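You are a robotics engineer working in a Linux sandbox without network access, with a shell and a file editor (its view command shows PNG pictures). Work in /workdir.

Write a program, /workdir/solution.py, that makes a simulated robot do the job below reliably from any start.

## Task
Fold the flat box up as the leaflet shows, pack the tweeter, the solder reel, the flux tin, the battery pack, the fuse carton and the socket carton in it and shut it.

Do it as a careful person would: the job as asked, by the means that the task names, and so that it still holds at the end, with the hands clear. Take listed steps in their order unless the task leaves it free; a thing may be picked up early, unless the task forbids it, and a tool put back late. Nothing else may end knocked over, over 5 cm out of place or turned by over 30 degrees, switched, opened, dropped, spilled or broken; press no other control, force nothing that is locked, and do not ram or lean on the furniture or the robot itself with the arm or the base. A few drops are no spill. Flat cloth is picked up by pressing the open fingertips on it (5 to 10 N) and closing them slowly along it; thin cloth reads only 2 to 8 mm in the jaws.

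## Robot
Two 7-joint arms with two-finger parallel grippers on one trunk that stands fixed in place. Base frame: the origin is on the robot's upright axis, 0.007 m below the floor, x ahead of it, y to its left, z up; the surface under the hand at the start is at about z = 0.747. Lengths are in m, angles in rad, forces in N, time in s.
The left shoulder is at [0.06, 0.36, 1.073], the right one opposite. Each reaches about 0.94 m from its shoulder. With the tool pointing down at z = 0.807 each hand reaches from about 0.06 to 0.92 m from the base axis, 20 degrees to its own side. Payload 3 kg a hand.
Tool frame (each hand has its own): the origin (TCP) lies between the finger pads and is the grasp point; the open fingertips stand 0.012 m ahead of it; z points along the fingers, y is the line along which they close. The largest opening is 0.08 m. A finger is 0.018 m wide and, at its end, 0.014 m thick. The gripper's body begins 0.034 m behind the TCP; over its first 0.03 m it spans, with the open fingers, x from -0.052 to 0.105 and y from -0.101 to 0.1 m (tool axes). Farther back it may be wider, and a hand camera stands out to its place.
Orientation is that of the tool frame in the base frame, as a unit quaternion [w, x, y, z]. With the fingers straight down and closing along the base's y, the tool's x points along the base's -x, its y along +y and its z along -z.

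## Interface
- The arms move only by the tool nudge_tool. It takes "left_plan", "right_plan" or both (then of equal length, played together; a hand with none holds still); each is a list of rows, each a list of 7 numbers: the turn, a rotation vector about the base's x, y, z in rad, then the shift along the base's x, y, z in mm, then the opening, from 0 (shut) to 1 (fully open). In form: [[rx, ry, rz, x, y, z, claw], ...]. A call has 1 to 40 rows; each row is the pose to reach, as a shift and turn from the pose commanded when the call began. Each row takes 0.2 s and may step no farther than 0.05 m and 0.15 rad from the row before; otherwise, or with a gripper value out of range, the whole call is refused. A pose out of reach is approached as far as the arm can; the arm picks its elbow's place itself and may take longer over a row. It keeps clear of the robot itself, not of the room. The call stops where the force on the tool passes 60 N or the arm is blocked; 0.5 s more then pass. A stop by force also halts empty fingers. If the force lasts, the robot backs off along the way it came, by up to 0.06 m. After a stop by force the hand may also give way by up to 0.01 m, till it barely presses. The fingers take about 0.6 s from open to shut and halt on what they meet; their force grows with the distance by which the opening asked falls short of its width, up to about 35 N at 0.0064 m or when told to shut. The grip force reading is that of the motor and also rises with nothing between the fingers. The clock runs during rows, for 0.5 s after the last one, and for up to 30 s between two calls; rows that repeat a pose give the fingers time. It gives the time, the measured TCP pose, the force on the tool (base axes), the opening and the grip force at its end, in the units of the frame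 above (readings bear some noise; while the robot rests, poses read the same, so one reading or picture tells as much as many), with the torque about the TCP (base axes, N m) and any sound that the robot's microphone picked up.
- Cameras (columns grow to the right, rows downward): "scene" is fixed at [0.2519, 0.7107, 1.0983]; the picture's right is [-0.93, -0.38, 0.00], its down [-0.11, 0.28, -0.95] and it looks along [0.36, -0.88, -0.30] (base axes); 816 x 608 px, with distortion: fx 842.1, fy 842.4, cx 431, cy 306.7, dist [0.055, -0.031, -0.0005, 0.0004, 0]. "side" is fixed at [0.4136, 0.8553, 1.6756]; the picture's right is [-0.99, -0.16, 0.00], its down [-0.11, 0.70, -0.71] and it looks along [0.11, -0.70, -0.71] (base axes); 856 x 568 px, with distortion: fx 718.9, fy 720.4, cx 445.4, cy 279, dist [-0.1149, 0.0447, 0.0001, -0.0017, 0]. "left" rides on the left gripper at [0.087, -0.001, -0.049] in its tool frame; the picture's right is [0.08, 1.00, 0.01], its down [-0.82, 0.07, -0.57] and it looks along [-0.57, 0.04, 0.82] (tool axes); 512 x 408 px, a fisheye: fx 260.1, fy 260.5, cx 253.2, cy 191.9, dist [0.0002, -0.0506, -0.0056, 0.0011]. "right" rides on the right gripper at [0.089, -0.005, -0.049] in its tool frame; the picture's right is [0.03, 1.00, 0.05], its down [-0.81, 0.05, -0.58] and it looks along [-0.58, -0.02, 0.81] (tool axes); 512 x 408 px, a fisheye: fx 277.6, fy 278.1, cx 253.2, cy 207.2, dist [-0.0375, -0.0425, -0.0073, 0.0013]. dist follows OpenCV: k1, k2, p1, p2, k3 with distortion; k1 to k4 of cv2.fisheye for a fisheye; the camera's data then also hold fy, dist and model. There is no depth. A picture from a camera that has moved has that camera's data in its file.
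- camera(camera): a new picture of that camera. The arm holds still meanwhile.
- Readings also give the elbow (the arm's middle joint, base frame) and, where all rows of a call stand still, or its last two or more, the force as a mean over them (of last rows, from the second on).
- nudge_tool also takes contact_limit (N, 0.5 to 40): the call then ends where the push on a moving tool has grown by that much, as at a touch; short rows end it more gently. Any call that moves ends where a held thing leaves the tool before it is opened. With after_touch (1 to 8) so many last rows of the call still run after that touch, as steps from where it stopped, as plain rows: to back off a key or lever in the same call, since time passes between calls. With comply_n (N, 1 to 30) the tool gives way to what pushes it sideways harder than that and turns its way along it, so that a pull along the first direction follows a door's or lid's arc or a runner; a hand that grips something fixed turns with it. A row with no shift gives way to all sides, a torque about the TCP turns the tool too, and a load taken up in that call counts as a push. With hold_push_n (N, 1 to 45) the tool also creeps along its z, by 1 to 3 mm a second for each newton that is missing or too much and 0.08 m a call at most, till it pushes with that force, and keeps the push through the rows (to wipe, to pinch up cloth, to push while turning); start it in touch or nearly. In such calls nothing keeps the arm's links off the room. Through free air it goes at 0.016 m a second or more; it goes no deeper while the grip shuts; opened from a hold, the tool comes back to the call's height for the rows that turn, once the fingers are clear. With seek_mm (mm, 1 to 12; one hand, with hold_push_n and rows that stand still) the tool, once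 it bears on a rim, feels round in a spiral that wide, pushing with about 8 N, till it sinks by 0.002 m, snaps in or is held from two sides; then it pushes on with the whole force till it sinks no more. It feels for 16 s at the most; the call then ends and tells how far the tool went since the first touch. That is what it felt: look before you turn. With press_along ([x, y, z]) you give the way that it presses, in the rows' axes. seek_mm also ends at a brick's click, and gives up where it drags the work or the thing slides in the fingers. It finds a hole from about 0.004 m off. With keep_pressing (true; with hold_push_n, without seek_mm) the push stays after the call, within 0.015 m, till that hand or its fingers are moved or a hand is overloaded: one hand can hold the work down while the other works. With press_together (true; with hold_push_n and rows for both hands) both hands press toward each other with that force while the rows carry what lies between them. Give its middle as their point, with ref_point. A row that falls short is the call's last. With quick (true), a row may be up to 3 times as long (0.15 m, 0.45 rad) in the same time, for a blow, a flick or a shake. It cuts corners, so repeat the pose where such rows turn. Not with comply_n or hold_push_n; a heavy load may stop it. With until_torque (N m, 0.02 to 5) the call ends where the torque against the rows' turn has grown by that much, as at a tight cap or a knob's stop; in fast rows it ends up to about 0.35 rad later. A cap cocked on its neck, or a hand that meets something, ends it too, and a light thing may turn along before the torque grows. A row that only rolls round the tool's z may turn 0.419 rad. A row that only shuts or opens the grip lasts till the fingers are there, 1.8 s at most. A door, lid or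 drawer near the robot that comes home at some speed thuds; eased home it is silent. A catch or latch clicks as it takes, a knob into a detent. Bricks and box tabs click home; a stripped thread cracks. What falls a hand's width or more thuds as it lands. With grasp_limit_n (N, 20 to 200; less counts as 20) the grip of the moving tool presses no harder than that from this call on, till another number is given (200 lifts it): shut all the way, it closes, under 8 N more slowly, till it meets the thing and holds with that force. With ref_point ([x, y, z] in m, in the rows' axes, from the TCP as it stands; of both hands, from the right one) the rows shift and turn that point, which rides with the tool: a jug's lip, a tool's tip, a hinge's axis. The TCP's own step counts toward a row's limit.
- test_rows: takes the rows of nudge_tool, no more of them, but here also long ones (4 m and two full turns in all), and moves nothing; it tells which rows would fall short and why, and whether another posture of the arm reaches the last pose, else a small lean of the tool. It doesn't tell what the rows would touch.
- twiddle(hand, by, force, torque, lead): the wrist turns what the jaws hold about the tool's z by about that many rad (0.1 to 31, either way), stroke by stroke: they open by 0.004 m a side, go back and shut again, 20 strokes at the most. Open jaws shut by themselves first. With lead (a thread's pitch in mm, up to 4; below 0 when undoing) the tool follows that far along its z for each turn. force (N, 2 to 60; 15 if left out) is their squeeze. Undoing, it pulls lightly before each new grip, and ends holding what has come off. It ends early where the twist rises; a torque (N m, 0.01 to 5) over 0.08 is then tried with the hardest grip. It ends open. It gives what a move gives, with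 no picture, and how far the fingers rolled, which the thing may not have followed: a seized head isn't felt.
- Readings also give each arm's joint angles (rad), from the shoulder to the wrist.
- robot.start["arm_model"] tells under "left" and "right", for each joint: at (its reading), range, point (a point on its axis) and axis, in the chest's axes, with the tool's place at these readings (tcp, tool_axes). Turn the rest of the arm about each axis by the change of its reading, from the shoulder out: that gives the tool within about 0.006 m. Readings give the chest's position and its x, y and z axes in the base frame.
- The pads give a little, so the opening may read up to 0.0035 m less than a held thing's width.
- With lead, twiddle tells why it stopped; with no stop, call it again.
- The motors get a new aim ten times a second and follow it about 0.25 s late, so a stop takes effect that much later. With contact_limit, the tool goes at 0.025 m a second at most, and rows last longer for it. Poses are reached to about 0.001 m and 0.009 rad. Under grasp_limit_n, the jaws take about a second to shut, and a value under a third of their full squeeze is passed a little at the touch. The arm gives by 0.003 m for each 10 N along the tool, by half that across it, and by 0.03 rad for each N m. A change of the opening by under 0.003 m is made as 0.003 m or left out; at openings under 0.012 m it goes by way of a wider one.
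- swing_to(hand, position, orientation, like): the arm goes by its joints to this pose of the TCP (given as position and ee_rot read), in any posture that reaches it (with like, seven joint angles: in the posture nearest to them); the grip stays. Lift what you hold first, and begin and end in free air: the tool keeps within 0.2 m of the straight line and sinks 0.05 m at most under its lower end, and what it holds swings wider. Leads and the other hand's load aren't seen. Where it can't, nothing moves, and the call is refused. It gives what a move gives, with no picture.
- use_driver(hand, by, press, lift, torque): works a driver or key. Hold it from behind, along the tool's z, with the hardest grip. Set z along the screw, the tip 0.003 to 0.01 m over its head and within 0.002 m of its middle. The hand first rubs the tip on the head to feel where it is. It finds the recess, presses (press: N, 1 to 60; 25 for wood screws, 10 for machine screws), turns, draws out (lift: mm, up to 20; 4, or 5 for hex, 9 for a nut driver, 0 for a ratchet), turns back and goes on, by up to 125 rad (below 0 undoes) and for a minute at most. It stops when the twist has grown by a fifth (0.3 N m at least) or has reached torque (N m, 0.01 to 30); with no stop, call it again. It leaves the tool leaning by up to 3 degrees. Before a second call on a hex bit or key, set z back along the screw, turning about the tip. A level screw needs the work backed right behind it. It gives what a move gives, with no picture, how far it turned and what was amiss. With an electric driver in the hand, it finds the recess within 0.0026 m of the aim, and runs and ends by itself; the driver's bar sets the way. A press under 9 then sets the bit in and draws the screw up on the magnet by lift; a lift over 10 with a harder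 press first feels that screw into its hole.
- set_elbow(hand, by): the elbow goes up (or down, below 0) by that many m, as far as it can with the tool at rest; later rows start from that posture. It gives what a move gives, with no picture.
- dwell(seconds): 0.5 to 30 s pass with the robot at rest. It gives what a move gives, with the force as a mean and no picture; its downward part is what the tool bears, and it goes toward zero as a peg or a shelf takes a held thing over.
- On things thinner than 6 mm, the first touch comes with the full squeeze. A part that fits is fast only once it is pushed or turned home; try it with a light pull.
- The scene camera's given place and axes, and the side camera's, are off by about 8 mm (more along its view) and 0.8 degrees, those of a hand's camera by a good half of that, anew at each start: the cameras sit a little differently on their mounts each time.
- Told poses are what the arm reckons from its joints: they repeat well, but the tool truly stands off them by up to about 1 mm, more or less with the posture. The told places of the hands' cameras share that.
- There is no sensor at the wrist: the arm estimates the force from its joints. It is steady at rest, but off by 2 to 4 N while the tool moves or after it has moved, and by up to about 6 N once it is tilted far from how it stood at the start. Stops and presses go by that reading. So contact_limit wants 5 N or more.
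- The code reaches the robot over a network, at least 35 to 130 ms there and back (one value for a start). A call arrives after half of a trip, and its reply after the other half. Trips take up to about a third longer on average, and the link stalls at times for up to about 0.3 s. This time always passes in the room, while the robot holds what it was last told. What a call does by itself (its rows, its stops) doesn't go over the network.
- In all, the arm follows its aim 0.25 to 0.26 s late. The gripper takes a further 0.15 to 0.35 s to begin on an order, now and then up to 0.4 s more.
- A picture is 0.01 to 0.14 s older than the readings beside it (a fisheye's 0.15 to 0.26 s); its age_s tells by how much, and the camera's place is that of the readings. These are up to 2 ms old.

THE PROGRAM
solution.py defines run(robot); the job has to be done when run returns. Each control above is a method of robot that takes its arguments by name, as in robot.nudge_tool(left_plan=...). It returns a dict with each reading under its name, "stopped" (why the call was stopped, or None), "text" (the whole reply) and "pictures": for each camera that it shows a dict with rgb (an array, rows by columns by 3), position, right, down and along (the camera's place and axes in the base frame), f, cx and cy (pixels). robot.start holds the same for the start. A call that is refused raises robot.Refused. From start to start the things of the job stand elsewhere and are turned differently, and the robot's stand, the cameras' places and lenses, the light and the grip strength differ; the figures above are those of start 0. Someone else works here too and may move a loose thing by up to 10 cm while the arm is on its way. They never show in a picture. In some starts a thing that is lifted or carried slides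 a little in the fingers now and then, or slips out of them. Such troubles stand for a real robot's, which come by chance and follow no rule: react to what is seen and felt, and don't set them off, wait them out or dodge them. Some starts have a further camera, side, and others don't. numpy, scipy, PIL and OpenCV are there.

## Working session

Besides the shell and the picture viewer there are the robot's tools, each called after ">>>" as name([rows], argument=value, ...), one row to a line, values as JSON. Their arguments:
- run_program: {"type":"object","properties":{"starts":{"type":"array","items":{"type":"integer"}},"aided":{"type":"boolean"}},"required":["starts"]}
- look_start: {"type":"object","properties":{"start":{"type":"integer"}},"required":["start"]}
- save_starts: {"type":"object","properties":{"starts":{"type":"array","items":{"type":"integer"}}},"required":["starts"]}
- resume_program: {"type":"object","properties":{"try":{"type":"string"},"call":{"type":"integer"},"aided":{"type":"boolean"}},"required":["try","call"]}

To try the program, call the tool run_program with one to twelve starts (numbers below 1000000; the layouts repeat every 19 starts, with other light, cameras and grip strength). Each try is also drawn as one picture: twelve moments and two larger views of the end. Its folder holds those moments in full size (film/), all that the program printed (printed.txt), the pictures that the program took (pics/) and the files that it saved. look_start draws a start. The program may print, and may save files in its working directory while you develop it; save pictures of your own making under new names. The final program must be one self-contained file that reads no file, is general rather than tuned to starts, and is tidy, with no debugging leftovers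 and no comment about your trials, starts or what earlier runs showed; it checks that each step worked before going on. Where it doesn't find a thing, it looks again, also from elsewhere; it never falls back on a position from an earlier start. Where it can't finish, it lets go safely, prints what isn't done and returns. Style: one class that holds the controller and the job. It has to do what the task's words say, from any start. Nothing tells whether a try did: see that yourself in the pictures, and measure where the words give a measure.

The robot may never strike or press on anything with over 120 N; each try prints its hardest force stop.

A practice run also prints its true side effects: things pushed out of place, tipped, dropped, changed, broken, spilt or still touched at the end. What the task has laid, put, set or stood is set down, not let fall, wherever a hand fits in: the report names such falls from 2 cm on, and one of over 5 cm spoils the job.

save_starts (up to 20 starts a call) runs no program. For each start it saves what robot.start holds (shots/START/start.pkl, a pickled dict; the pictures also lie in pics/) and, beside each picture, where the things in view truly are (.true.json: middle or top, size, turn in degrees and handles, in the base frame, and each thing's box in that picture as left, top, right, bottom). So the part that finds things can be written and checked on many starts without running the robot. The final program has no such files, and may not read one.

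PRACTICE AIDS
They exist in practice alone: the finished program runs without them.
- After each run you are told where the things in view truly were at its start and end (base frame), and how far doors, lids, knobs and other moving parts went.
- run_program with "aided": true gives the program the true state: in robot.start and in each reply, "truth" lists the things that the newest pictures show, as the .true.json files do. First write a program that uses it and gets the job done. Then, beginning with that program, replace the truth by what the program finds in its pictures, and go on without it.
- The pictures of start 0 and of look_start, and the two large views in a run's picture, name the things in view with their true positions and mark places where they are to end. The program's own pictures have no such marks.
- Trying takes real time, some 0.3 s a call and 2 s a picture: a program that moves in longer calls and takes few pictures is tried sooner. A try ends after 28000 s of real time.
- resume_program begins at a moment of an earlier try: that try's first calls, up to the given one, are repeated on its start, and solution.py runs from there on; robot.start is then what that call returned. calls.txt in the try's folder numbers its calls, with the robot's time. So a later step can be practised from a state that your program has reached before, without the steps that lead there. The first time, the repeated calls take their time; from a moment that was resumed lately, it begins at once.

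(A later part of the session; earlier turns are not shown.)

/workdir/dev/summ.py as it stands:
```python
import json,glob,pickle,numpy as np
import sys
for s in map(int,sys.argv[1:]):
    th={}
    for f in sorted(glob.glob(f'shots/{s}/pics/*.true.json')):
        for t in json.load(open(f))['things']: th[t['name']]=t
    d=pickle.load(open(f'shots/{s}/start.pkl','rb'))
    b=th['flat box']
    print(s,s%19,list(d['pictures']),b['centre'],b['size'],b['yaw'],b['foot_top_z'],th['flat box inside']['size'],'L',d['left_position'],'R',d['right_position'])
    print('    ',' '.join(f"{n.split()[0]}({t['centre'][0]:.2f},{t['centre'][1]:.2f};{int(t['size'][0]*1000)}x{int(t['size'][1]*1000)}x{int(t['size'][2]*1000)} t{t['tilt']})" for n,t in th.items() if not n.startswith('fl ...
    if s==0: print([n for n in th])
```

View /workdir/dev/a.png

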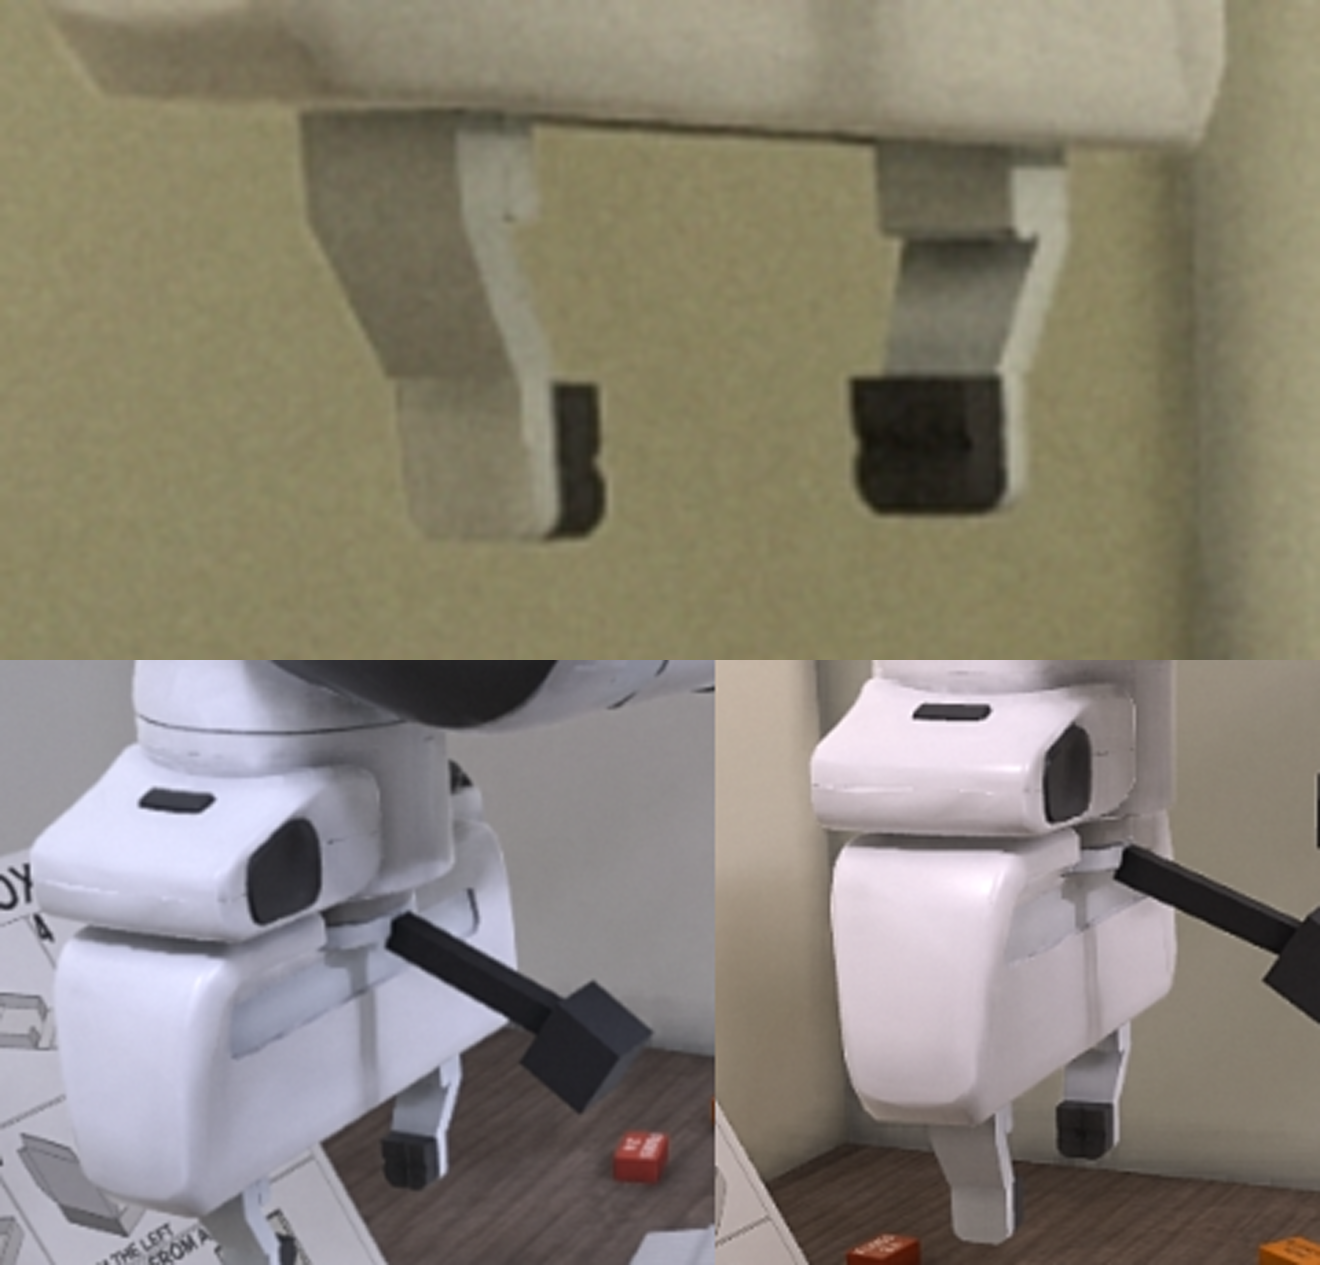

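```bash
cd /workdir
cat > dev/lib.py <<'E'
import numpy as np, json, os, time
from scipy.spatial.transform import Rotation as Rot
np.set_printoptions(precision=1,suppress=True,linewidth=200)
def q2R(q): return Rot.from_quat([q[1],q[2],q[3],q[0]]).as_matrix()
def rot(axis,deg):
    a={'x':[1,0,0],'y':[0,1,0],'z':[0,0,1]}[axis] if isinstance(axis,str) else axis
    a=np.array(a,float); return Rot.from_rotvec(a/np.linalg.norm(a)*np.radians(deg)).as_matrix()
def ori(cam,lx=0,ly=0):
    """camera heading cam (deg, box frame); hand leans toward +x by lx and +y by ly (deg)"""
    return rot('y',lx)@rot('x',-ly)@rot('z',cam)@np.diag([1.,-1,-1])
sind=lambda a:np.sin(np.radians(a)); cosd=lambda a:np.cos(np.radians(a))
H=('left','right')
TIP=12.
SHORT={'left side':'LS','right side':'RS','left front ear':'LFE','right front ear':'RFE','left back ear':'LBE','right back ear':'RBE','front wall':'FW','wall top':'WT','inner wall':'IW','back wall':'BW','lid':'LID','left lid wing':'LW','right lid wing':'RW','lid flap':'FLAP'}
class Dev:
    def __init__(s,robot,box=None):
        s.r=robot; s.last=robot.start
        if 'left_position' not in s.last: s.last=robot.dwell(seconds=.5)
        s.p={};s.R={};s.g={}
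        for h in H: s.sync(h); s.g[h]=s.last[h+'_finger_gap']*1000
        if box is None:
            b=s.truth()['flat box']; box=[*b['centre'][:2],b['foot_top_z'][0],b['yaw']]
        s.setbox(box)
        s.F,s.B=('left','right') if s.Rb[1,1]<0 else ('right','left')
    def setbox(s,box):
        s.o=np.array(box[:3])*1000; s.Rb=rot('z',box[3]); s.yaw=box[3]
    def sync(s,h):
        s.p[h]=np.array(s.last[h+'_position'])*1000; s.R[h]=q2R(s.last[h+'_ee_rot'])
    def truth(s): return {t['name']:t for t in s.last.get('truth',[])}
    def tip(s,h,meas=True):
        p,R=(np.array(s.last[h+'_position'])*1000,q2R(s.last[h+'_ee_rot'])) if meas else (s.p[h],s.R[h])
        return (p+R[:,2]*TIP-s.o)@s.Rb
    def lori(s,h): return s.Rb.T@s.R[h]
    def force(s,h): return np.array(s.last[h+'_contact_force'])@s.Rb
    def rows(s,h,way,step,turn):
        p,R,g=s.tip(h,False),s.lori(h),s.g[h]; out=[]
        for w in way:
            if not isinstance(w,tuple): w=(w,)
            p2,R2,g2=(list(w)+[None,None])[:3]
            p2=p if p2 is None else np.array(p2,float); R2=R if R2 is None else R2; g2=g if g2 is None else g2
            rv=Rot.from_matrix(R2@R.T).as_rotvec()
            n=max(1,int(np.ceil(np.linalg.norm(p2-p)/step-1e-6)),int(np.ceil(np.linalg.norm(rv)/turn)))
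            out.append((p,R,g,p2,rv,g2,n)); p,R,g=p2,R2,g2
        return out
    def go(s,F=None,B=None,step=40,turn=.14,**kw):
        segs={h:s.rows(h,w,step,turn) for h,w in((s.F,F),(s.B,B)) if w is not None}
        same=len({len(v) for v in segs.values()})==1
        path={}
        for h,sg in segs.items():
            path[h]=[]
            for i,(p,R,g,p2,rv,g2,n) in enumerate(sg):
                if same: n=max(v[i][-1] for v in segs.values())
                for k in range(1,n+1):
                    Rk=s.Rb@Rot.from_rotvec(rv*k/n).as_matrix()@R
                    path[h].append((s.o+s.Rb@(p+(p2-p)*k/n)-Rk[:,2]*TIP,Rk,g+(g2-g)*k/n))
        n=max(map(len,path.values()))
        for h in path: path[h]+=[path[h][-1]]*(n-len(path[h]))
        for i in range(0,n,40):
            a={h+'_plan':[[*map(float,Rot.from_matrix(R@s.R[h].T).as_rotvec()),*map(float,p-s.p[h]),float(np.clip(g/80,0,1))] for p,R,g in path[h][i:i+40]] for h in path}
            s.last=s.r.nudge_tool(**a,**kw)
            for h in path: s.p[h],s.R[h],s.g[h]=path[h][i:i+40][-1]
            extra=[l for l in s.last['text'].split('\n') if not l.startswith(('left_','right_','chest','clock','left joints','right joints'))]
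            if extra: print('   !',extra)
            if s.last['stopped']:
                for h in path: s.sync(h)
                break
        return s.last['stopped']
    def angles(s): return {SHORT[n[9:]]:t['now'] for n,t in s.truth().items() if 'now' in t and n[9:] in SHORT}
    def show(s,tag='',hands='FB'):
        b=s.truth().get('flat box')
        t=f"{tag} t={s.last['clock']:.0f} "
        for k in hands:
            h=getattr(s,k); t+=f"{k}{s.tip(h)} e{s.tip(h)-s.tip(h,False)} f{s.force(h)} g{s.last[h+'_finger_gap']*1000:.1f} "
        if b: t+=f"box{(np.array(b['centre'])*1000-s.o)@s.Rb} y{b['yaw']:.0f} t{b['tilt']} "
        print(' '.join((t+' '.join(f'{k}={v:.0f}' for k,v in sorted(s.angles().items()) if abs(v)>.5)).split()))
    def pic(s,*cams):
        for c in cams: r=s.r.camera(camera=getattr(s,c,c))
        return r
E
cat > solution.py <<'E'
import sys; sys.path.insert(0,'/workdir/dev')
from lib import *
def run(robot):
    d=Dev(robot)
    d.go(F=[([165,-50,100],ori(-90),0)],B=[([40,70,100],ori(90,0,20),0)]); d.show('above')
    d.go(F=[[150,-50,15]],B=[[40,70,15]]); d.show('low')
    d.go(B=[[40,70,-3]],contact_limit=6,step=2); d.show('touch')
    z=d.tip(d.B)[2]
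    d.go(B=[[40,70,15]]); d.show('up')
    d.sync(d.B)
    for zz in (4,3,2,1,0,-1):
        d.go(B=[[40,70,zz]],step=4); d.show('press','B')
    d.go(F=[[120,-50,10]])
    for zz in (4,3,2,1,0):
        d.go(F=[[120,-50,zz]],step=4); d.show('press')
    d.go(F=[[120,-50,10],[162,-60,10],[162,-60,3]],step=10)
    for zz in (1,0,-1,-2,0):
        d.go(F=[[162,-60,zz]],step=4); d.show('table','F')
    for x in (158,157,156,155,154):
        d.go(F=[[x,-60,0]],step=4); d.show('edge','F')
    for th in range(10,70,10):
        d.go(F=[[109+45*cosd(t),-60,45*sind(t)] for t in (th-5,th)],step=4); d.show(f'lift{th}','F')
    d.pic('scene')
    d.go(F=[[170,-60,39]],step=5); d.show('release')
    d.last=robot.dwell(seconds=5); d.show('wait')
E
```

```text
(no output)
```

>>> run_program(starts=[15], aided=true)

```text
start 15: the program ran to its end; ended at 40 s after 36 calls; force stops 0; side effects: spares is still touched; picture: runs/004_start15/film.png
truly, at the start (base frame, m): flat box middle [0.625, -0.066, 0.749], turned -172.0 degrees; tweeter middle [0.507, 0.227, 0.757], turned -139.0 degrees; flat box inside top [0.626, -0.068, 0.75], turned -172.0 degrees; solder reel middle [0.694, -0.443, 0.758], turned 102.0 degrees; flux tin middle [0.763, 0.136, 0.756], turned -8.0 degrees; battery pack middle [0.554, -0.494, 0.756], turned 16.0 degrees; fuse carton middle [0.66, 0.265, 0.756], turned 53.0 degrees; socket carton middle [0.5, -0.303, 0.757], turned 67.0 degrees; flat box inner wall middle [0.604, 0.088, 0.749], turned to 0.0 degrees (shut 90.0, open 0.0); flat box left front ear middle [0.728, 0.056, 0.749], turned to -0.0 degrees (shut 90.0, open 0.0); flat box wall top middle [0.607, 0.063, 0.749], turned to -0.0 degrees (shut 90.0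, open 0.0); flat box front wall middle [0.611, 0.037, 0.749], turned to -0.0 degrees (shut 90.0, open 0.0); flat box lid middle [0.654, -0.267, 0.749], turned to 0.0 degrees (shut 90.0, open 0.0); flat box lid flap middle [0.667, -0.361, 0.749], turned to 0.0 degrees (shut 90.0, open 0.0); flat box right lid wing middle [0.546, -0.285, 0.749], turned to 0.0 degrees (shut 90.0, open 0.0); flat box left side middle [0.743, -0.049, 0.749], turned to 0.0 degrees (shut 90.0, open 0.0)
truly, at the end (base frame, m): flat box middle [0.627, -0.065, 0.749], turned -172.0 degrees; tweeter middle [0.507, 0.227, 0.757], turned -139.0 degrees; flat box inside top [0.627, -0.067, 0.75], turned -172.0 degrees; solder reel middle [0.694, -0.443, 0.758], turned 102.0 degrees; flux tin middle [0.763, 0.136, 0.756], turned -8.0 degrees; battery pack middle [0.554, -0.494, 0.756], turned 16.0 degrees; fuse carton middle [0.66, 0.265, 0.756], turned 53.0 degrees; flat box back wall middle [0.642, -0.169, 0.749], turned to 0.0 degrees (shut 90.0, open 0.0); flat box right front ear middle [0.494, 0.024, 0.749], turned to 0.0 degrees (shut 90.0, open 0.0); flat box right back ear middle [0.524, -0.185, 0.749], turned to 0.0 degrees (shut 90.0, open 0.0); flat box right side middle [0.509, -0.082, 0.749], turned to 0.0 degrees (shut 90.0, open 0.0); flat box lid middle [0.655, -0.267, 0.749], turned to -0.0 degrees (shut 90.0, open 0.0); flat box right lid wing middle [0.548, -0.285, 0.749], turned to 0.0 degrees (shut 90.0, open 0.0); flat box left back ear middle [0.759, -0.152, 0.749], turned to 0.0 degrees (shut 90.0, open 0.0); flat box left side middle [0.745, -0.049, 0.749], turned to 0.0 degrees (shut 90.0, open 0.0); flat box front wall middle [0.612, 0.038, 0.749], turned to -0.0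 degrees (shut 90.0, open 0.0)
truly, parts that move: flat box inner wall turns from 90 (shut) to 0 (open) degrees: 0 at the start, 0 to 0 on the way, 0 at the end; flat box left front ear turns from 90 (shut) to 0 (open) degrees: -0 at the start, -0 to -0 on the way, -0 at the end; flat box wall top turns from 90 (shut) to 0 (open) degrees: -0 at the start, -0 to -0 on the way, -0 at the end; flat box front wall turns from 90 (shut) to 0 (open) degrees: -0 at the start, -0 to -0 on the way, -0 at the end; flat box lid turns from 90 (shut) to 0 (open) degrees: 0 at the start, 0 to 0 on the way, -0 at the end; flat box lid flap turns from 90 (shut) to 0 (open) degrees: 0 at the start, 0 to 0 on the way, 0 at the end; flat box right lid wing turns from 90 (shut) to 0 (open) degrees: 0 at the start, 0 to 0 on the way, 0 at the end; flat box left side turns from 90 (shut) to 0 (open) degrees: 0 at the start, 0 to 0 on the way, 0 at the end
9 6.2] e[-1. -0.1 7.2] f[ 3.1 -2.5 18.8] g0.0 box[-1. 0.1 2. ] y-172 t0
press t=14 F[119.9 -51.2 3.5] e[-0.1 -1.2 0.5] f[-0.6 0.3 2.6] g0.0 B[38.9 69.9 6.2] e[-1.1 -0.1 7.2] f[ 2.7 -2.5 18.2] g0.0 box[-1. 0.1 2. ] y-172 t0
press t=15 F[119.9 -51.2 3.4] e[-0.1 -1.2 1.4] f[-0.1 -0.4 6.1] g0.0 B[38.9 69.9 6.2] e[-1.1 -0.1 7.2] f[ 2.4 -2.5 17.9] g0.0 box[-1. 0.1 2. ] y-172 t0
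press t=16 F[119.8 -51.1 3.4] e[-0.2 -1.1 2.4] f[ 0.3 -1.3 8.5] g0.0 B[38.9 69.9 6.2] e[-1.1 -0.1 7.2] f[ 2.2 -2.3 17.7] g0.0 box[-1. 0.1 2. ] y-172 t0
press t=16 F[119.8 -51.1 3.4] e[-0.2 -1.1 3.4] f[ 1.2 -2.3 10.7] g0.0 B[38.9 70. 6.2] e[-1.1 0. 7.2] f[ 2. -2.4 17.6] g0.0 box[-1. 0.1 2. ] y-172 t0
table t=19 F[162.5 -61.1 1.1] e[ 0.5 -1.1 0.1] f[-2.7 -0.2 0.6] g0.0 box[-2. 0.3 2. ] y-172 t0
table t=20 F[162. -61.3 0.2] e[ 0. -1.3 0.2] f[-3. -1. 3.3] g0.0 box[-2. 0.3 2. ] y-172 t0
table t=21 F[162.1 -61.2 0.2] e[ 0.1 -1.2 1.2] f[-2.1 -1.7 6.3] g0.0 box[-2. 0.3 2. ] y-172 t0
table t=22 F[162.1 -61.2 0.2] e[ 0.1 -1.2 2.2] f[-1.6 -2.5 9.1] g0.0 box[-2. 0.3 2. ] y-172 t0
table t=22 F[162.1 -61.2 0.2] e[ 0.1 -1.2 0.2] f[-2.7 -0.9 4.6] g0.0 box[-2. 0.3 2. ] y-172 t0
edge t=23 F[158.6 -61.1 0.6] e[ 0.6 -1.1 0.6] f[ 2.6 -1.5 4.4] g0.0 box[-2. 0.3 2. ] y-172 t0
edge t=24 F[157.3 -60.8 0.3] e[ 0.3 -0.8 0.3] f[ 1.1 -0.7 3.9] g0.0 box[-2. 0.3 2. ] y-172 t0
edge t=24 F[157.3 -60.7 0.3] e[ 1.3 -0.7 0.3] f[1.8 0.4 3.7] g0.0 box[-2. 0.3 2. ] y-172 t0
edge t=25 F[156.1 -60.8 0.5] e[ 1.1 -0.8 0.5] f[ 2.9 -1.1 5.7] g0.0 box[-2. 0.3 2. ] y-172 t0
edge t=26 F[155.1 -61. 0.4] e[ 1.1 -1. 0.4] f[ 2.7 -0.6 5.7] g0.0 box[-2. 0.3 2. ] y-172 t0
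lift10 t=27 F[153.4 -61. 7.7] e[ 0.1 -1. -0.1] f[ 0.1 -0.5 0.2] g0.0 box[-2. 0.3 2. ] y-172 t0
lift20 t=28 F[151.5 -60.8 14.8] e[ 0.2 -0.8 -0.6] f[-0.9 0.2 0.3] g0.0 box[-2. 0.3 2. ] y-172 t0
lift30 t=29 F[148.3 -60.8 22. ] e[ 0.3 -0.8 -0.5] f[ 0.7 -0.6 -0.6] g0.0 box[-2. 0.3 2. ] y-172 t0
lift40 t=30 F[143.4 -61.4 28.4] e[-0. -1.4 -0.5] f[-0.2 -0.9 0.8] g0.0 box[-2. 0.3 2. ] y-172 t0
lift50 t=31 F[138.2 -61.1 35. ] e[ 0.3 -1.1 0.5] f[-1.4 1.4 -0.4] g0.0 box[-2. 0.3 2. ] y-172 t0
lift60 t=32 F[131.3 -60.9 38.9] e[-0.2 -0.9 -0.1] f[-0.6 -0.8 1.4] g0.0 box[-2. 0.3 2. ] y-172 t0
release t=34 F[169.5 -60.9 38.8] e[-0.5 -0.9 -0.2] f[-1.7 -1.2 1.9] g0.0 B[38.3 70.1 6.4] e[-1.7 0.1 7.4] f[ 1.1 -1.5 17.5] g0.0 box[-2. 0.3 2. ] y-172 t0
wait t=40 F[169.4 -61. 38.7] e[-0.6 -1. -0.3] f[-1.8 -1.5 1.9] g0.0 B[38.2 70. 6.4] e[-1.8 0. 7.4] f[ 1. -1.5 17.7] g0.0 box[-2.1 -0.7 2. ] y-172 t0
```

```bash
cd /workdir; head -12 runs/004_start15/printed.txt; cat > solution.py <<'E'
import sys; sys.path.insert(0,'/workdir/dev')
from lib import *
def run(robot):
    d=Dev(robot)
    d.go(F=[([165,-50,100],ori(-90),0)],B=[([40,70,100],ori(90,0,20),0)])
    d.go(F=[[162,-60,15]],B=[[40,70,15]])
    d.go(F=[[162,-60,1]],B=[[40,70,-3]],step=4); d.show('pin')
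    for x in (156,155,154,153,152,151):
        d.go(F=[[x,-60,1]],step=4); d.show('edge','F')
    for th in (2,4,6,10,20,30,40,50,60):
        d.go(F=[[106+45*cosd(t),-60,1+45*sind(t)] for t in (th,)],step=2); d.show(f'lift{th}','F')
    d.pic('scene')
    d.go(F=[[170,-60,39]],step=5); d.show('release','')
    d.last=robot.dwell(seconds=5); d.show('wait','')
E
```

```text
above t=3 F[165.6 -50.3 100.5] e[ 0.6 -0.3 0.5] f[0.4 0.1 1.7] g0.0 B[ 40.1 69.7 100.3] e[ 0.1 -0.3 0.3] f[-1.4 -0.2 0.4] g0.0 box[0. 0. 2.] y-172 t0
low t=4 F[150.2 -50.4 14.8] e[ 0.2 -0.4 -0.2] f[ 0.4 -0.6 1.9] g0.0 B[40. 69.1 15.5] e[ 0. -0.9 0.5] f[-0.9 -2.4 0.6] g0.0 box[0. 0. 2.] y-172 t0
   ! ["stopped in row 6 (right hand): the force on the tool changed by as much as was asked; the commanded pose now lies on the row's line, as far along as the tool got"]
touch t=6 F[149.8 -50.8 14.7] e[-0.2 -0.8 -0.3] f[ 0.3 -0.5 1.6] g0.0 B[40.1 69.5 6.5] e[0. 0. 0.] f[-2. -1.5 3.1] g0.0 box[0. 0. 2.] y-172 t0
up t=7 F[149.9 -51. 14.6] e[-0.1 -1. -0.4] f[ 0.4 -0.2 1.6] g0.0 B[39.9 70.4 14.9] e[-0.1 0.4 -0.1] f[ 0.4 -2.1 -0.5] g0.0 box[0. 0. 2.] y-172 t0
press t=8 B[39.4 69.9 6.4] e[-0.6 -0.1 2.4] f[ 1.6 -1.6 7.5] g0.0 box[-1. 0.1 2. ] y-172 t0
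press t=9 B[39.4 70. 6.3] e[-0.6 -0. 3.3] f[ 2.2 -1.7 9.5] g0.0 box[-1. 0.1 2. ] y-172 t0
press t=10 B[39.3 70. 6.3] e[-0.7 -0. 4.3] f[ 2.9 -1.8 11.8] g0.0 box[-1. 0.1 2. ] y-172 t0
press t=10 B[38.9 69.9 6.2] e[-1.1 -0.1 5.2] f[ 3.6 -1.7 14.3] g0.0 box[-1. 0.1 2. ] y-172 t0
press t=11 B[38.9 69.9 6.2] e[-1.1 -0.1 6.2] f[ 2.3 -2.4 15.7] g0.0 box[-1. 0.1 2. ] y-172 t0
press t=12 B[38.9 69.9 6.2] e[-1.1 -0.1 7.2] f[ 3.2 -2.5 18.3] g0.0 box[-1. 0.1 2. ] y-172 t0
press t=14 F[119.5 -51.1 3.8] e[-0.5 -1.1 -0.2] f[-0.1 -0.1 2.4] g0.0 B[39. 69.9 6.2] e[-1. -0.1 7.2] f[ 3.1 -2.5 18.8] g0.0 box[-1. 0.1 2. ] y-172 t0
```

>>> run_program(starts=[15], aided=true)

```text
start 15: the program ran to its end; ended at 29 s after 21 calls; force stops 0; side effects: spares is still touched; picture: runs/005_start15/film.png
truly, at the start (base frame, m): flat box middle [0.625, -0.066, 0.749], turned -172.0 degrees; tweeter middle [0.507, 0.227, 0.757], turned -139.0 degrees; flat box inside top [0.626, -0.068, 0.75], turned -172.0 degrees; solder reel middle [0.694, -0.443, 0.758], turned 102.0 degrees; flux tin middle [0.763, 0.136, 0.756], turned -8.0 degrees; battery pack middle [0.554, -0.494, 0.756], turned 16.0 degrees; fuse carton middle [0.66, 0.265, 0.756], turned 53.0 degrees; socket carton middle [0.5, -0.303, 0.757], turned 67.0 degrees; flat box inner wall middle [0.604, 0.088, 0.749], turned to 0.0 degrees (shut 90.0, open 0.0); flat box left front ear middle [0.728, 0.056, 0.749], turned to -0.0 degrees (shut 90.0, open 0.0); flat box wall top middle [0.607, 0.063, 0.749], turned to -0.0 degrees (shut 90.0, open 0.0); flat box front wall middle [0.611, 0.037, 0.749], turned to -0.0 degrees (shut 90.0, open 0.0); flat box lid middle [0.654, -0.267, 0.749], turned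 to 0.0 degrees (shut 90.0, open 0.0); flat box lid flap middle [0.667, -0.361, 0.749], turned to 0.0 degrees (shut 90.0, open 0.0); flat box right lid wing middle [0.546, -0.285, 0.749], turned to 0.0 degrees (shut 90.0, open 0.0); flat box left side middle [0.743, -0.049, 0.749], turned to 0.0 degrees (shut 90.0, open 0.0)
truly, at the end (base frame, m): flat box middle [0.628, -0.066, 0.749], turned -172.0 degrees; tweeter middle [0.507, 0.227, 0.757], turned -139.0 degrees; flat box inside top [0.628, -0.068, 0.75], turned -172.0 degrees; solder reel middle [0.694, -0.443, 0.758], turned 102.0 degrees; flux tin middle [0.763, 0.136, 0.756], turned -8.0 degrees; battery pack middle [0.554, -0.494, 0.756], turned 16.0 degrees; fuse carton middle [0.66, 0.265, 0.756], turned 53.0 degrees; flat box back wall middle [0.642, -0.169, 0.749], turned to 0.0 degrees (shut 90.0, open 0.0); flat box right back ear middle [0.524, -0.185, 0.749], turned to 0.0 degrees (shut 90.0, open 0.0); flat box right front ear middle [0.496, 0.024, 0.749], turned to -0.0 degrees (shut 90.0, open 0.0); flat box right side middle [0.51, -0.082, 0.749], turned to 0.9 degrees (shut 90.0, open 0.0); flat box lid middle [0.655, -0.267, 0.749], turned to -0.0 degrees (shut 90.0, open 0.0); flat box right lid wing middle [0.547, -0.285, 0.749], turned to 0.0 degrees (shut 90.0, open 0.0); flat box left back ear middle [0.76, -0.153, 0.749], turned to 0.0 degrees (shut 90.0, open 0.0); flat box left side middle [0.746, -0.05, 0.749], turned to 0.0 degrees (shut 90.0, open 0.0); flat box front wall middle [0.614, 0.037, 0.749], turned to -0.0 degrees (shut 90.0, open 0.0)
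truly, parts that move: flat box inner wall turns from 90 (shut) to 0 (open) degrees: 0 at the start, 0 to 0 on the way, 0 at the end; flat box left front ear turns from 90 (shut) to 0 (open) degrees: -0 at the start, -0 to -0 on the way, -0 at the end; flat box wall top turns from 90 (shut) to 0 (open) degrees: -0 at the start, -0 to -0 on the way, -0 at the end; flat box front wall turns from 90 (shut) to 0 (open) degrees: -0 at the start, -0 to -0 on the way, -0 at the end; flat box lid turns from 90 (shut) to 0 (open) degrees: 0 at the start, 0 to 0 on the way, -0 at the end; flat box lid flap turns from 90 (shut) to 0 (open) degrees: 0 at the start, 0 to 0 on the way, 0 at the end; flat box right lid wing turns from 90 (shut) to 0 (open) degrees: 0 at the start, 0 to 0 on the way, 0 at the end; flat box left side turns from 90 (shut) to 0 (open) degrees: 0 at the start, 0 to 0 on the way, 0 at the end
pin t=6 F[162.4 -60.3 1. ] e[ 0.4 -0.3 0. ] f[-0.8 0.3 1.1] g0.0 B[39.1 69.2 6.1] e[-0.9 -0.8 9.1] f[ 4.9 -2.1 24.1] g0.0 box[-1. 0.1 2. ] y-172 t0
edge t=7 F[156.7 -60.8 0.6] e[ 0.7 -0.8 -0.4] f[0.6 0.6 1.4] g0.0 box[-1. 0.1 2. ] y-172 t0
edge t=8 F[155.6 -60.4 0.7] e[ 0.6 -0.4 -0.3] f[0.4 0.2 0.3] g0.0 box[-1. 0.1 2. ] y-172 t0
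edge t=8 F[154.5 -60.1 1.2] e[ 0.5 -0.1 0.2] f[0.2 0.2 0.3] g0.0 box[-1. 0.1 2. ] y-172 t0
edge t=9 F[154. -60.6 1.6] e[ 1. -0.6 0.6] f[0.4 0. 0. ] g0.0 box[-1. 0.1 2. ] y-172 t0
edge t=10 F[152.7 -60.2 1.3] e[ 0.7 -0.2 0.3] f[ 2.1 -0.3 1.8] g0.0 box[-1. 0.1 2. ] y-172 t0
edge t=11 F[151.5 -60.3 1.4] e[ 0.5 -0.3 0.4] f[ 3.7 -1.3 1.8] g0.0 box[-3. 0.4 2. ] y-172 t0
lift2 t=12 F[151.2 -60.8 2.5] e[ 0.3 -0.8 -0.1] f[ 2. -0.5 1.4] g0.0 box[-3. 0.4 2. ] y-172 t0 RS=1
lift4 t=12 F[151.2 -59.8 3.9] e[ 0.3 0.2 -0.2] f[2.4 0.4 1.5] g0.0 box[-3. 0.4 2. ] y-172 t0 RS=1
lift6 t=13 F[151.2 -60.5 6. ] e[ 0.4 -0.5 0.3] f[ 0.6 -0.4 1.2] g0.0 box[-3. 0.4 2. ] y-172 t0 RS=1
lift10 t=14 F[150.6 -59.8 9.2] e[0.2 0.2 0.4] f[-0.7 -0.8 0.4] g0.0 box[-3. 0.4 2. ] y-172 t0 RS=1
lift20 t=15 F[149. -60.4 16.4] e[ 0.7 -0.4 0. ] f[-0.3 -1.8 0.8] g0.0 box[-3. 0.4 2. ] y-172 t0 RS=1
lift30 t=17 F[145.1 -60.2 23.9] e[ 0.1 -0.2 0.4] f[-0.2 -0.3 1.5] g0.0 box[-3. 0.4 2. ] y-172 t0 RS=1
lift40 t=18 F[140.5 -60. 30.1] e[0.1 0. 0.2] f[-0. -0.8 2. ] g0.0 box[-3. 0.4 2. ] y-172 t0 RS=1
lift50 t=19 F[135.1 -60.3 36. ] e[ 0.2 -0.3 0.5] f[ 0.1 -0.1 1.5] g0.0 box[-3. 0.4 2. ] y-172 t0 RS=1
lift60 t=21 F[128.3 -60.9 40.3] e[-0.2 -0.9 0.3] f[ 0.2 -1.7 1.5] g0.0 box[-3. 0.4 2. ] y-172 t0 RS=1
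release t=23 box[-3. 0.4 2. ] y-172 t0 RS=1
wait t=29 box[-3. 0.4 2. ] y-172 t0 RS=1
```

```bash
cd /workdir; cat >> dev/lib.py <<'E'
    def rebox(s):
        b=s.truth()['flat box']; s.setbox([*b['centre'][:2],s.o[2]/1000,b['yaw']])
E
cat > solution.py <<'E'
import sys; sys.path.insert(0,'/workdir/dev')
from lib import *
def run(robot):
    d=Dev(robot)
    d.go(F=[([165,-50,100],ori(-90),0)],B=[([20,70,100],ori(90,0,20),0)])
    d.go(F=[[162,-60,45]],B=[[20,70,15]])
    d.go(B=[[20,70,-3]],step=4); d.show('pin')
    def attempt(name,R,g,off,pre,dz,step):
        # off: contact point in the tool frame, from the tip's middle
        d.rebox(); o=R@np.array(off,float)
        P=lambda x,z:np.array([x,-65,z])-o
        d.go(F=[(P(150,40),R,g),P(147,10)]); d.go(F=[P(146,dz)],step=4)
        d.go(F=[P(142-pre/2,dz)]+[P(96.5-pre+45.5*cosd(t),dz+45.5*sind(t)) for t in(5,10,15,20,25,30)],step=step); d.show(f'{name} pre{pre} step{step}')
        d.go(F=[P(155,25)],step=10); d.show('  released','')
        d.go(F=[P(155,40),([130,-65,40],ori(-90),0),[130,-65,10]]); d.go(F=[[130,-65,3],[130,-65,30]],step=8); d.show('  flat','')
    for pre in(3,6):
        attempt('pad',ori(-90,5),80,[0,-40,0],pre,1.5,4)
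    for pre in(3,6):
        attempt('back',ori(-90),0,[0,12,0],pre,.6,4)
    for pre in(3,6):
        attempt('side',ori(0,3),0,[-9,0,0],pre,1.2,4)
E
```

```text
(no output)
```

>>> run_program(starts=[15], aided=true)

```text
start 15: the program ran to its end; ended at 66 s after 39 calls; force stops 0; side effects: spares is still touched; picture: runs/006_start15/film.png
truly, at the start (base frame, m): flat box middle [0.625, -0.066, 0.749], turned -172.0 degrees; tweeter middle [0.507, 0.227, 0.757], turned -139.0 degrees; flat box inside top [0.626, -0.068, 0.75], turned -172.0 degrees; solder reel middle [0.694, -0.443, 0.758], turned 102.0 degrees; flux tin middle [0.763, 0.136, 0.756], turned -8.0 degrees; battery pack middle [0.554, -0.494, 0.756], turned 16.0 degrees; fuse carton middle [0.66, 0.265, 0.756], turned 53.0 degrees; socket carton middle [0.5, -0.303, 0.757], turned 67.0 degrees; flat box inner wall middle [0.604, 0.088, 0.749], turned to 0.0 degrees (shut 90.0, open 0.0); flat box left front ear middle [0.728, 0.056, 0.749], turned to -0.0 degrees (shut 90.0, open 0.0); flat box wall top middle [0.607, 0.063, 0.749], turned to -0.0 degrees (shut 90.0, open 0.0); flat box front wall middle [0.611, 0.037, 0.749], turned to -0.0 degrees (shut 90.0, open 0.0); flat box lid middle [0.654, -0.267, 0.749], turned to 0.0 degrees (shut 90.0, open 0.0); flat box lid flap middle [0.667, -0.361, 0.749], turned to 0.0 degrees (shut 90.0, open 0.0); flat box right lid wing middle [0.546, -0.285, 0.749], turned to 0.0 degrees (shut 90.0, open 0.0); flat box left side middle [0.743, -0.049, 0.749], turned to 0.0 degrees (shut 90.0, open 0.0)
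truly, at the end (base frame, m): flat box middle [0.639, -0.069, 0.749], turned -179.0 degrees; tweeter middle [0.507, 0.227, 0.757], turned -139.0 degrees; flat box inside top [0.639, -0.07, 0.75], turned -179.0 degrees; solder reel middle [0.694, -0.443, 0.758], turned 102.0 degrees; flux tin middle [0.763, 0.136, 0.756], turned -8.0 degrees; battery pack middle [0.554, -0.494, 0.756], turned 16.0 degrees; fuse carton middle [0.66, 0.265, 0.756], turned 53.0 degrees; socket carton middle [0.493, -0.303, 0.757], turned 78.0 degrees; flat box back wall middle [0.641, -0.173, 0.749], turned to 0.0 degrees (shut 90.0, open 0.0); flat box right front ear middle [0.518, 0.036, 0.749], turned to -0.0 degrees (shut 90.0, open 0.0); flat box right side middle [0.52, -0.071, 0.749], turned to 1.3 degrees (shut 90.0, open 0.0); flat box right back ear middle [0.522, -0.175, 0.75], turned to 0.6 degrees (shut 90.0, open 0.0); flat box lid middle [0.643, -0.272, 0.749], turned to -0.0 degrees (shut 90.0, open 0.0); flat box left back ear middle [0.76, -0.17, 0.749], turned to 0.5 degrees (shut 90.0, open 0.0); flat box front wall middle [0.637, 0.036, 0.749], turned to 0.1 degrees (shut 90.0, open 0.0); flat box wall top middle [0.636, 0.061, 0.749], turned to -0.1 degrees (shut 90.0, open 0.0)
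truly, parts that move: flat box inner wall turns from 90 (shut) to 0 (open) degrees: 0 at the start, -0.1 to 0 on the way, -0.1 at the end; flat box left front ear turns from 90 (shut) to 0 (open) degrees: -0 at the start, -0 to -0 on the way, -0 at the end; flat box wall top turns from 90 (shut) to 0 (open) degrees: -0 at the start, -0.1 to -0 on the way, -0.1 at the end; flat box front wall turns from 90 (shut) to 0 (open) degrees: -0 at the start, -0 to 0.2 on the way, 0.1 at the end; flat box lid turns from 90 (shut) to 0 (open) degrees: 0 at the start, -0.2 to 0 on the way, -0 at the end; flat box lid flap turns from 90 (shut) to 0 (open) degrees: 0 at the start, 0 to 0 on the way, 0 at the end; flat box right lid wing turns from 90 (shut) to 0 (open) degrees: 0 at the start, 0 to 0 on the way, 0 at the end; flat box left side turns from 90 (shut) to 0 (open) degrees: 0 at the start, 0 to 0 on the way, 0 at the end
pin t=6 F[162.6 -60.4 44.9] e[ 0.6 -0.4 -0.1] f[-0.1 0.1 0.7] g0.0 B[18.8 69.4 6.3] e[-1.2 -0.6 9.3] f[ 3.3 -2.1 21.6] g0.0 box[-1. 0.1 2. ] y-172 t0
pad pre3 step4 t=11 F[ 93.2 -64.9 27.8] e[0.2 0.1 0.1] f[0. 0. 2.4] g79.7 B[19.4 69.3 6.3] e[-1.6 -0.6 9.3] f[ 2.1 -2.3 20.8] g0.0 box[-1. 0.1 2. ] y-172 t0
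released t=12 box[-1. 0.1 2. ] y-172 t0
flat t=15 box[-1. 0.1 2. ] y-172 t0
pad pre6 step4 t=20 F[ 90.4 -64.8 28. ] e[0.3 0.2 0.3] f[ 0.4 -1.3 0.9] g79.7 B[18.1 70.4 6.1] e[-3.9 0.7 9.1] f[-3.5 -1.6 18.3] g0.0 box[-3.8 1.5 2. ] y-173 t0 RBE=1 RS=1
released t=21 box[-3.8 1.5 2. ] y-173 t0 LBE=1 RBE=1 RS=1
flat t=25 box[-3.8 1.5 2. ] y-173 t0 LBE=1 RBE=1 RS=1
back pre3 step4 t=29 F[148.2 -66.7 21.3] e[ 3.3 -1.7 -2. ] f[ 7. -5.2 -1.8] g0.0 B[19.6 70.5 6.5] e[-5. 1.9 9.5] f[-5.2 0.4 18.3] g0.0 box[-2.9 1.4 11. ] y-175 t6 BW=6 LBE=6 RBE=5 RS=6
released t=30 box[-2.9 1.4 2. ] y-175 t0 RBE=1
flat t=33 box[-2.9 1.4 2. ] y-175 t0 RBE=1
back pre6 step4 t=37 F[145.2 -67.3 21.5] e[ 3.3 -2.3 -1.8] f[ 6.8 -4.3 1.3] g0.0 B[19.1 71.2 6.6] e[-6. 3. 9.6] f[-7.6 0.8 18.6] g0.0 box[-4.7 3.4 11. ] y-178 t6 BW=6 LBE=6 RBE=5 RS=7
released t=38 box[-3.9 1.3 2. ] y-178 t0 RBE=1
flat t=41 box[-3.9 1.3 2. ] y-178 t0 RBE=1
side pre3 step4 t=48 F[142.4 -65.1 24.2] e[ 0.5 -0.1 0.7] f[-0.2 0.4 1.6] g0.0 B[21.2 69.1 6. ] e[-4.2 0.8 9. ] f[-2.4 -1. 18.9] g0.0 box[0. 0. 2.] y-178 t0 RBE=1
released t=49 box[0. 0. 2.] y-178 t0 RBE=1
flat t=54 box[-0. -1. 2.] y-178 t0 RBE=1
side pre6 step4 t=60 F[139. -65.2 23.6] e[ 0.1 -0.2 0.1] f[ 0.9 -2.2 1.4] g0.0 B[21. 70.2 6. ] e[-4.5 1. 9. ] f[-2.8 -1.3 18.5] g0.0 box[-1. 1. 2.] y-179 t0 RBE=1 RS=1
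released t=61 box[-1. 1. 2.] y-179 t0 RBE=1 RS=1
flat t=66 box[-1. 1. 2.] y-179 t0 RBE=1 RS=1
```

```bash
cd /workdir; cat > solution.py <<'E'
import sys; sys.path.insert(0,'/workdir/dev')
from lib import *
def run(robot):
    d=Dev(robot)
    d.go(F=[([165,-50,100],ori(-90),0)],B=[([20,40,100],ori(90,0,15),80)])
    d.go(F=[[162,-55,15]],B=[[20,40,15]])
    d.go(F=[[162,-55,.3]],B=[[20,40,-4]],step=4); d.show('pin')
    d.rebox()
    P=lambda x,z:np.array([x+12,-55,z]); pre=2.5; dz=.3
    d.go(F=[P(142-pre/2,dz),P(142-pre,2)],step=3); d.show('lift0')
    for th in(10,20,30,40,50,60):
        d.go(F=[P(96.5-pre+45.5*cosd(t),dz+45.5*sind(t)) for t in(th-5,th)],step=4); d.show(f'lift{th}','F')
    d.pic('scene')
    d.go(F=[P(150,30)],step=10); d.show('  released','F')
    for th in(70,90,110,130):
        d.go(F=[P(150,4)],step=10)
        z=20
        d.go(F=[P(120,4),P(96.5+1.5/sind(th)+(z-1.5)*cosd(th)/sind(th),z)],step=5); d.show(f'push{th}','F')
        d.go(F=[P(150,z)],step=10); d.show('  released','F')
    d.last=robot.dwell(seconds=5); d.show('wait','')
    d.last=robot.dwell(seconds=20); d.show('wait','')
E
```

```text
(no output)
```

>>> run_program(starts=[15], aided=true)

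```text
start 15: the program ran to its end; ended at 65 s after 26 calls; force stops 0; side effects: spares is still touched; picture: runs/007_start15/film.png
truly, at the start (base frame, m): flat box middle [0.625, -0.066, 0.749], turned -172.0 degrees; tweeter middle [0.507, 0.227, 0.757], turned -139.0 degrees; flat box inside top [0.626, -0.068, 0.75], turned -172.0 degrees; solder reel middle [0.694, -0.443, 0.758], turned 102.0 degrees; flux tin middle [0.763, 0.136, 0.756], turned -8.0 degrees; battery pack middle [0.554, -0.494, 0.756], turned 16.0 degrees; fuse carton middle [0.66, 0.265, 0.756], turned 53.0 degrees; socket carton middle [0.5, -0.303, 0.757], turned 67.0 degrees; flat box inner wall middle [0.604, 0.088, 0.749], turned to 0.0 degrees (shut 90.0, open 0.0); flat box left front ear middle [0.728, 0.056, 0.749], turned to -0.0 degrees (shut 90.0, open 0.0); flat box wall top middle [0.607, 0.063, 0.749], turned to -0.0 degrees (shut 90.0, open 0.0); flat box front wall middle [0.611, 0.037, 0.749], turned to -0.0 degrees (shut 90.0, open 0.0); flat box lid middle [0.654, -0.267, 0.749], turned to 0.0 degrees (shut 90.0, open 0.0); flat box lid flap middle [0.667, -0.361, 0.749], turned to 0.0 degrees (shut 90.0, open 0.0); flat box right lid wing middle [0.546, -0.285, 0.749], turned to 0.0 degrees (shut 90.0, open 0.0); flat box left side middle [0.743, -0.049, 0.749], turned to 0.0 degrees (shut 90.0, open 0.0)
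truly, at the end (base frame, m): flat box middle [0.627, -0.065, 0.749], turned -172.0 degrees; tweeter middle [0.507, 0.227, 0.757], turned -139.0 degrees; flat box inside top [0.628, -0.067, 0.75], turned -172.0 degrees; solder reel middle [0.694, -0.443, 0.758], turned 102.0 degrees; flux tin middle [0.763, 0.136, 0.756], turned -8.0 degrees; battery pack middle [0.554, -0.494, 0.756], turned 16.0 degrees; fuse carton middle [0.66, 0.265, 0.756], turned 53.0 degrees; flat box right front ear middle [0.495, 0.024, 0.749], turned to -0.0 degrees (shut 90.0, open 0.0); flat box back wall middle [0.642, -0.168, 0.749], turned to 0.0 degrees (shut 90.0, open 0.0); flat box right side middle [0.509, -0.082, 0.749], turned to 0.0 degrees (shut 90.0, open 0.0); flat box right back ear middle [0.524, -0.184, 0.749], turned to 0.0 degrees (shut 90.0, open 0.0); flat box left side middle [0.745, -0.048, 0.749], turned to 0.0 degrees (shut 90.0, open 0.0); flat box front wall middle [0.613, 0.038, 0.749], turned to -0.0 degrees (shut 90.0, open 0.0); flat box left back ear middle [0.76, -0.151, 0.749], turned to 0.0 degrees (shut 90.0, open 0.0); flat box lid middle [0.656, -0.266, 0.749], turned to -0.0 degrees (shut 90.0, open 0.0); flat box wall top middle [0.609, 0.064, 0.749], turned to -0.0 degrees (shut 90.0, open 0.0)
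truly, parts that move: flat box inner wall turns from 90 (shut) to 0 (open) degrees: 0 at the start, 0 to 0 on the way, -0 at the end; flat box left front ear turns from 90 (shut) to 0 (open) degrees: -0 at the start, -0 to -0 on the way, -0 at the end; flat box wall top turns from 90 (shut) to 0 (open) degrees: -0 at the start, -0 to -0 on the way, -0 at the end; flat box front wall turns from 90 (shut) to 0 (open) degrees: -0 at the start, -0 to -0 on the way, -0 at the end; flat box lid turns from 90 (shut) to 0 (open) degrees: 0 at the start, 0 to 0 on the way, -0 at the end; flat box lid flap turns from 90 (shut) to 0 (open) degrees: 0 at the start, 0 to 0 on the way, 0 at the end; flat box right lid wing turns from 90 (shut) to 0 (open) degrees: 0 at the start, 0 to 0 on the way, 0 at the end; flat box left side turns from 90 (shut) to 0 (open) degrees: 0 at the start, 0 to 0 on the way, 0 at the end
   ! ['left hand out of reach, approached as far as the arm can: row 13 (row 13: the arm would meet the other arm; short by 0.018 m and 0.07 rad)']
pin t=7 F[149.3 -63.4 8.3] e[-12.7 -8.4 8. ] f[1.1 0.1 1.4] g0.0 B[18.9 39.8 5.4] e[-1.1 -0.2 9.4] f[ 5.3 -0.9 22.1] g79.9 box[-1.1 -0.9 2. ] y-172 t0
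lift0 t=8 F[137.8 -63.9 10.5] e[-13.7 -8.9 8.5] f[ 0.3 -0.5 1.9] g0.0 B[19.8 40.7 5.4] e[-1.3 -0.2 9.4] f[ 4.9 -1.1 22. ] g79.9 box[-1. 0.1 2. ] y-172 t0
lift10 t=9 F[137.3 -63.6 16.4] e[-13.5 -8.6 8.2] f[-0.7 -1.4 0.8] g0.0 box[-1. 0.1 2. ] y-172 t0
lift20 t=10 F[135.6 -64.2 24.5] e[-13.2 -9.2 8.6] f[-0.3 -1.2 0.6] g0.0 box[-1. 0.1 2. ] y-172 t0
lift30 t=11 F[132.2 -63.3 31.8] e[-13.2 -8.3 8.8] f[ 0.4 -1.1 1.7] g0.0 box[-1. 0.1 2. ] y-172 t0
lift40 t=12 F[127.5 -63.3 38.5] e[-13.3 -8.3 9. ] f[-0.2 -1.1 1.6] g0.0 box[-1. 0.1 2. ] y-172 t0
lift50 t=13 F[121.9 -63.5 44. ] e[-13.4 -8.5 8.8] f[0. 0.2 0.6] g0.0 box[-1. 0.1 2. ] y-172 t0
lift60 t=14 F[115. -63.8 48.3] e[-13.7 -8.8 8.6] f[-0.8 0.1 -0.7] g0.0 box[-1. 0.1 2. ] y-172 t0
released t=16 F[148.9 -64. 38.1] e[-13.1 -9. 8.1] f[-1.5 -0.5 1.3] g0.0 box[-1. 0.1 2. ] y-172 t0
push70 t=19 F[103.4 -64. 28.1] e[-13.4 -9. 8.1] f[-0.1 -0.6 1.5] g0.0 box[-1. 0.1 2. ] y-172 t0
released t=21 F[148.4 -63.4 28.7] e[-13.6 -8.4 8.7] f[-1.4 -0.4 0.2] g0.0 box[-1. 0.1 2. ] y-172 t0
push90 t=25 F[ 96.4 -63.8 28.5] e[-13.6 -8.8 8.5] f[-0.6 -1. 0.2] g0.0 box[-1. 0.1 2. ] y-172 t0
released t=27 F[148. -63.9 28.6] e[-14. -8.9 8.6] f[-1.5 0.9 0.5] g0.0 box[-1. 0.1 2. ] y-172 t0
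push110 t=31 F[ 90.3 -63.8 28.5] e[-13.1 -8.8 8.5] f[0.1 0.2 0.5] g0.0 box[-1. 0.1 2. ] y-172 t0
released t=32 F[148.5 -64.2 28.6] e[-13.5 -9.2 8.6] f[-0.5 -1.1 0.3] g0.0 box[-1. 0.1 2. ] y-172 t0
push130 t=37 F[ 81.5 -63.5 28.3] e[-13.5 -8.5 8.3] f[-0.2 -1.3 1.6] g0.0 box[-1. 0.1 2. ] y-172 t0
released t=39 F[148.3 -63.1 28.7] e[-13.7 -8.1 8.7] f[-1. -1.3 3. ] g0.0 box[-1. 0.1 2. ] y-172 t0
wait t=44 box[-1. 0.1 2. ] y-172 t0
wait t=65 box[-1. 0.1 2. ] y-172 t0
```

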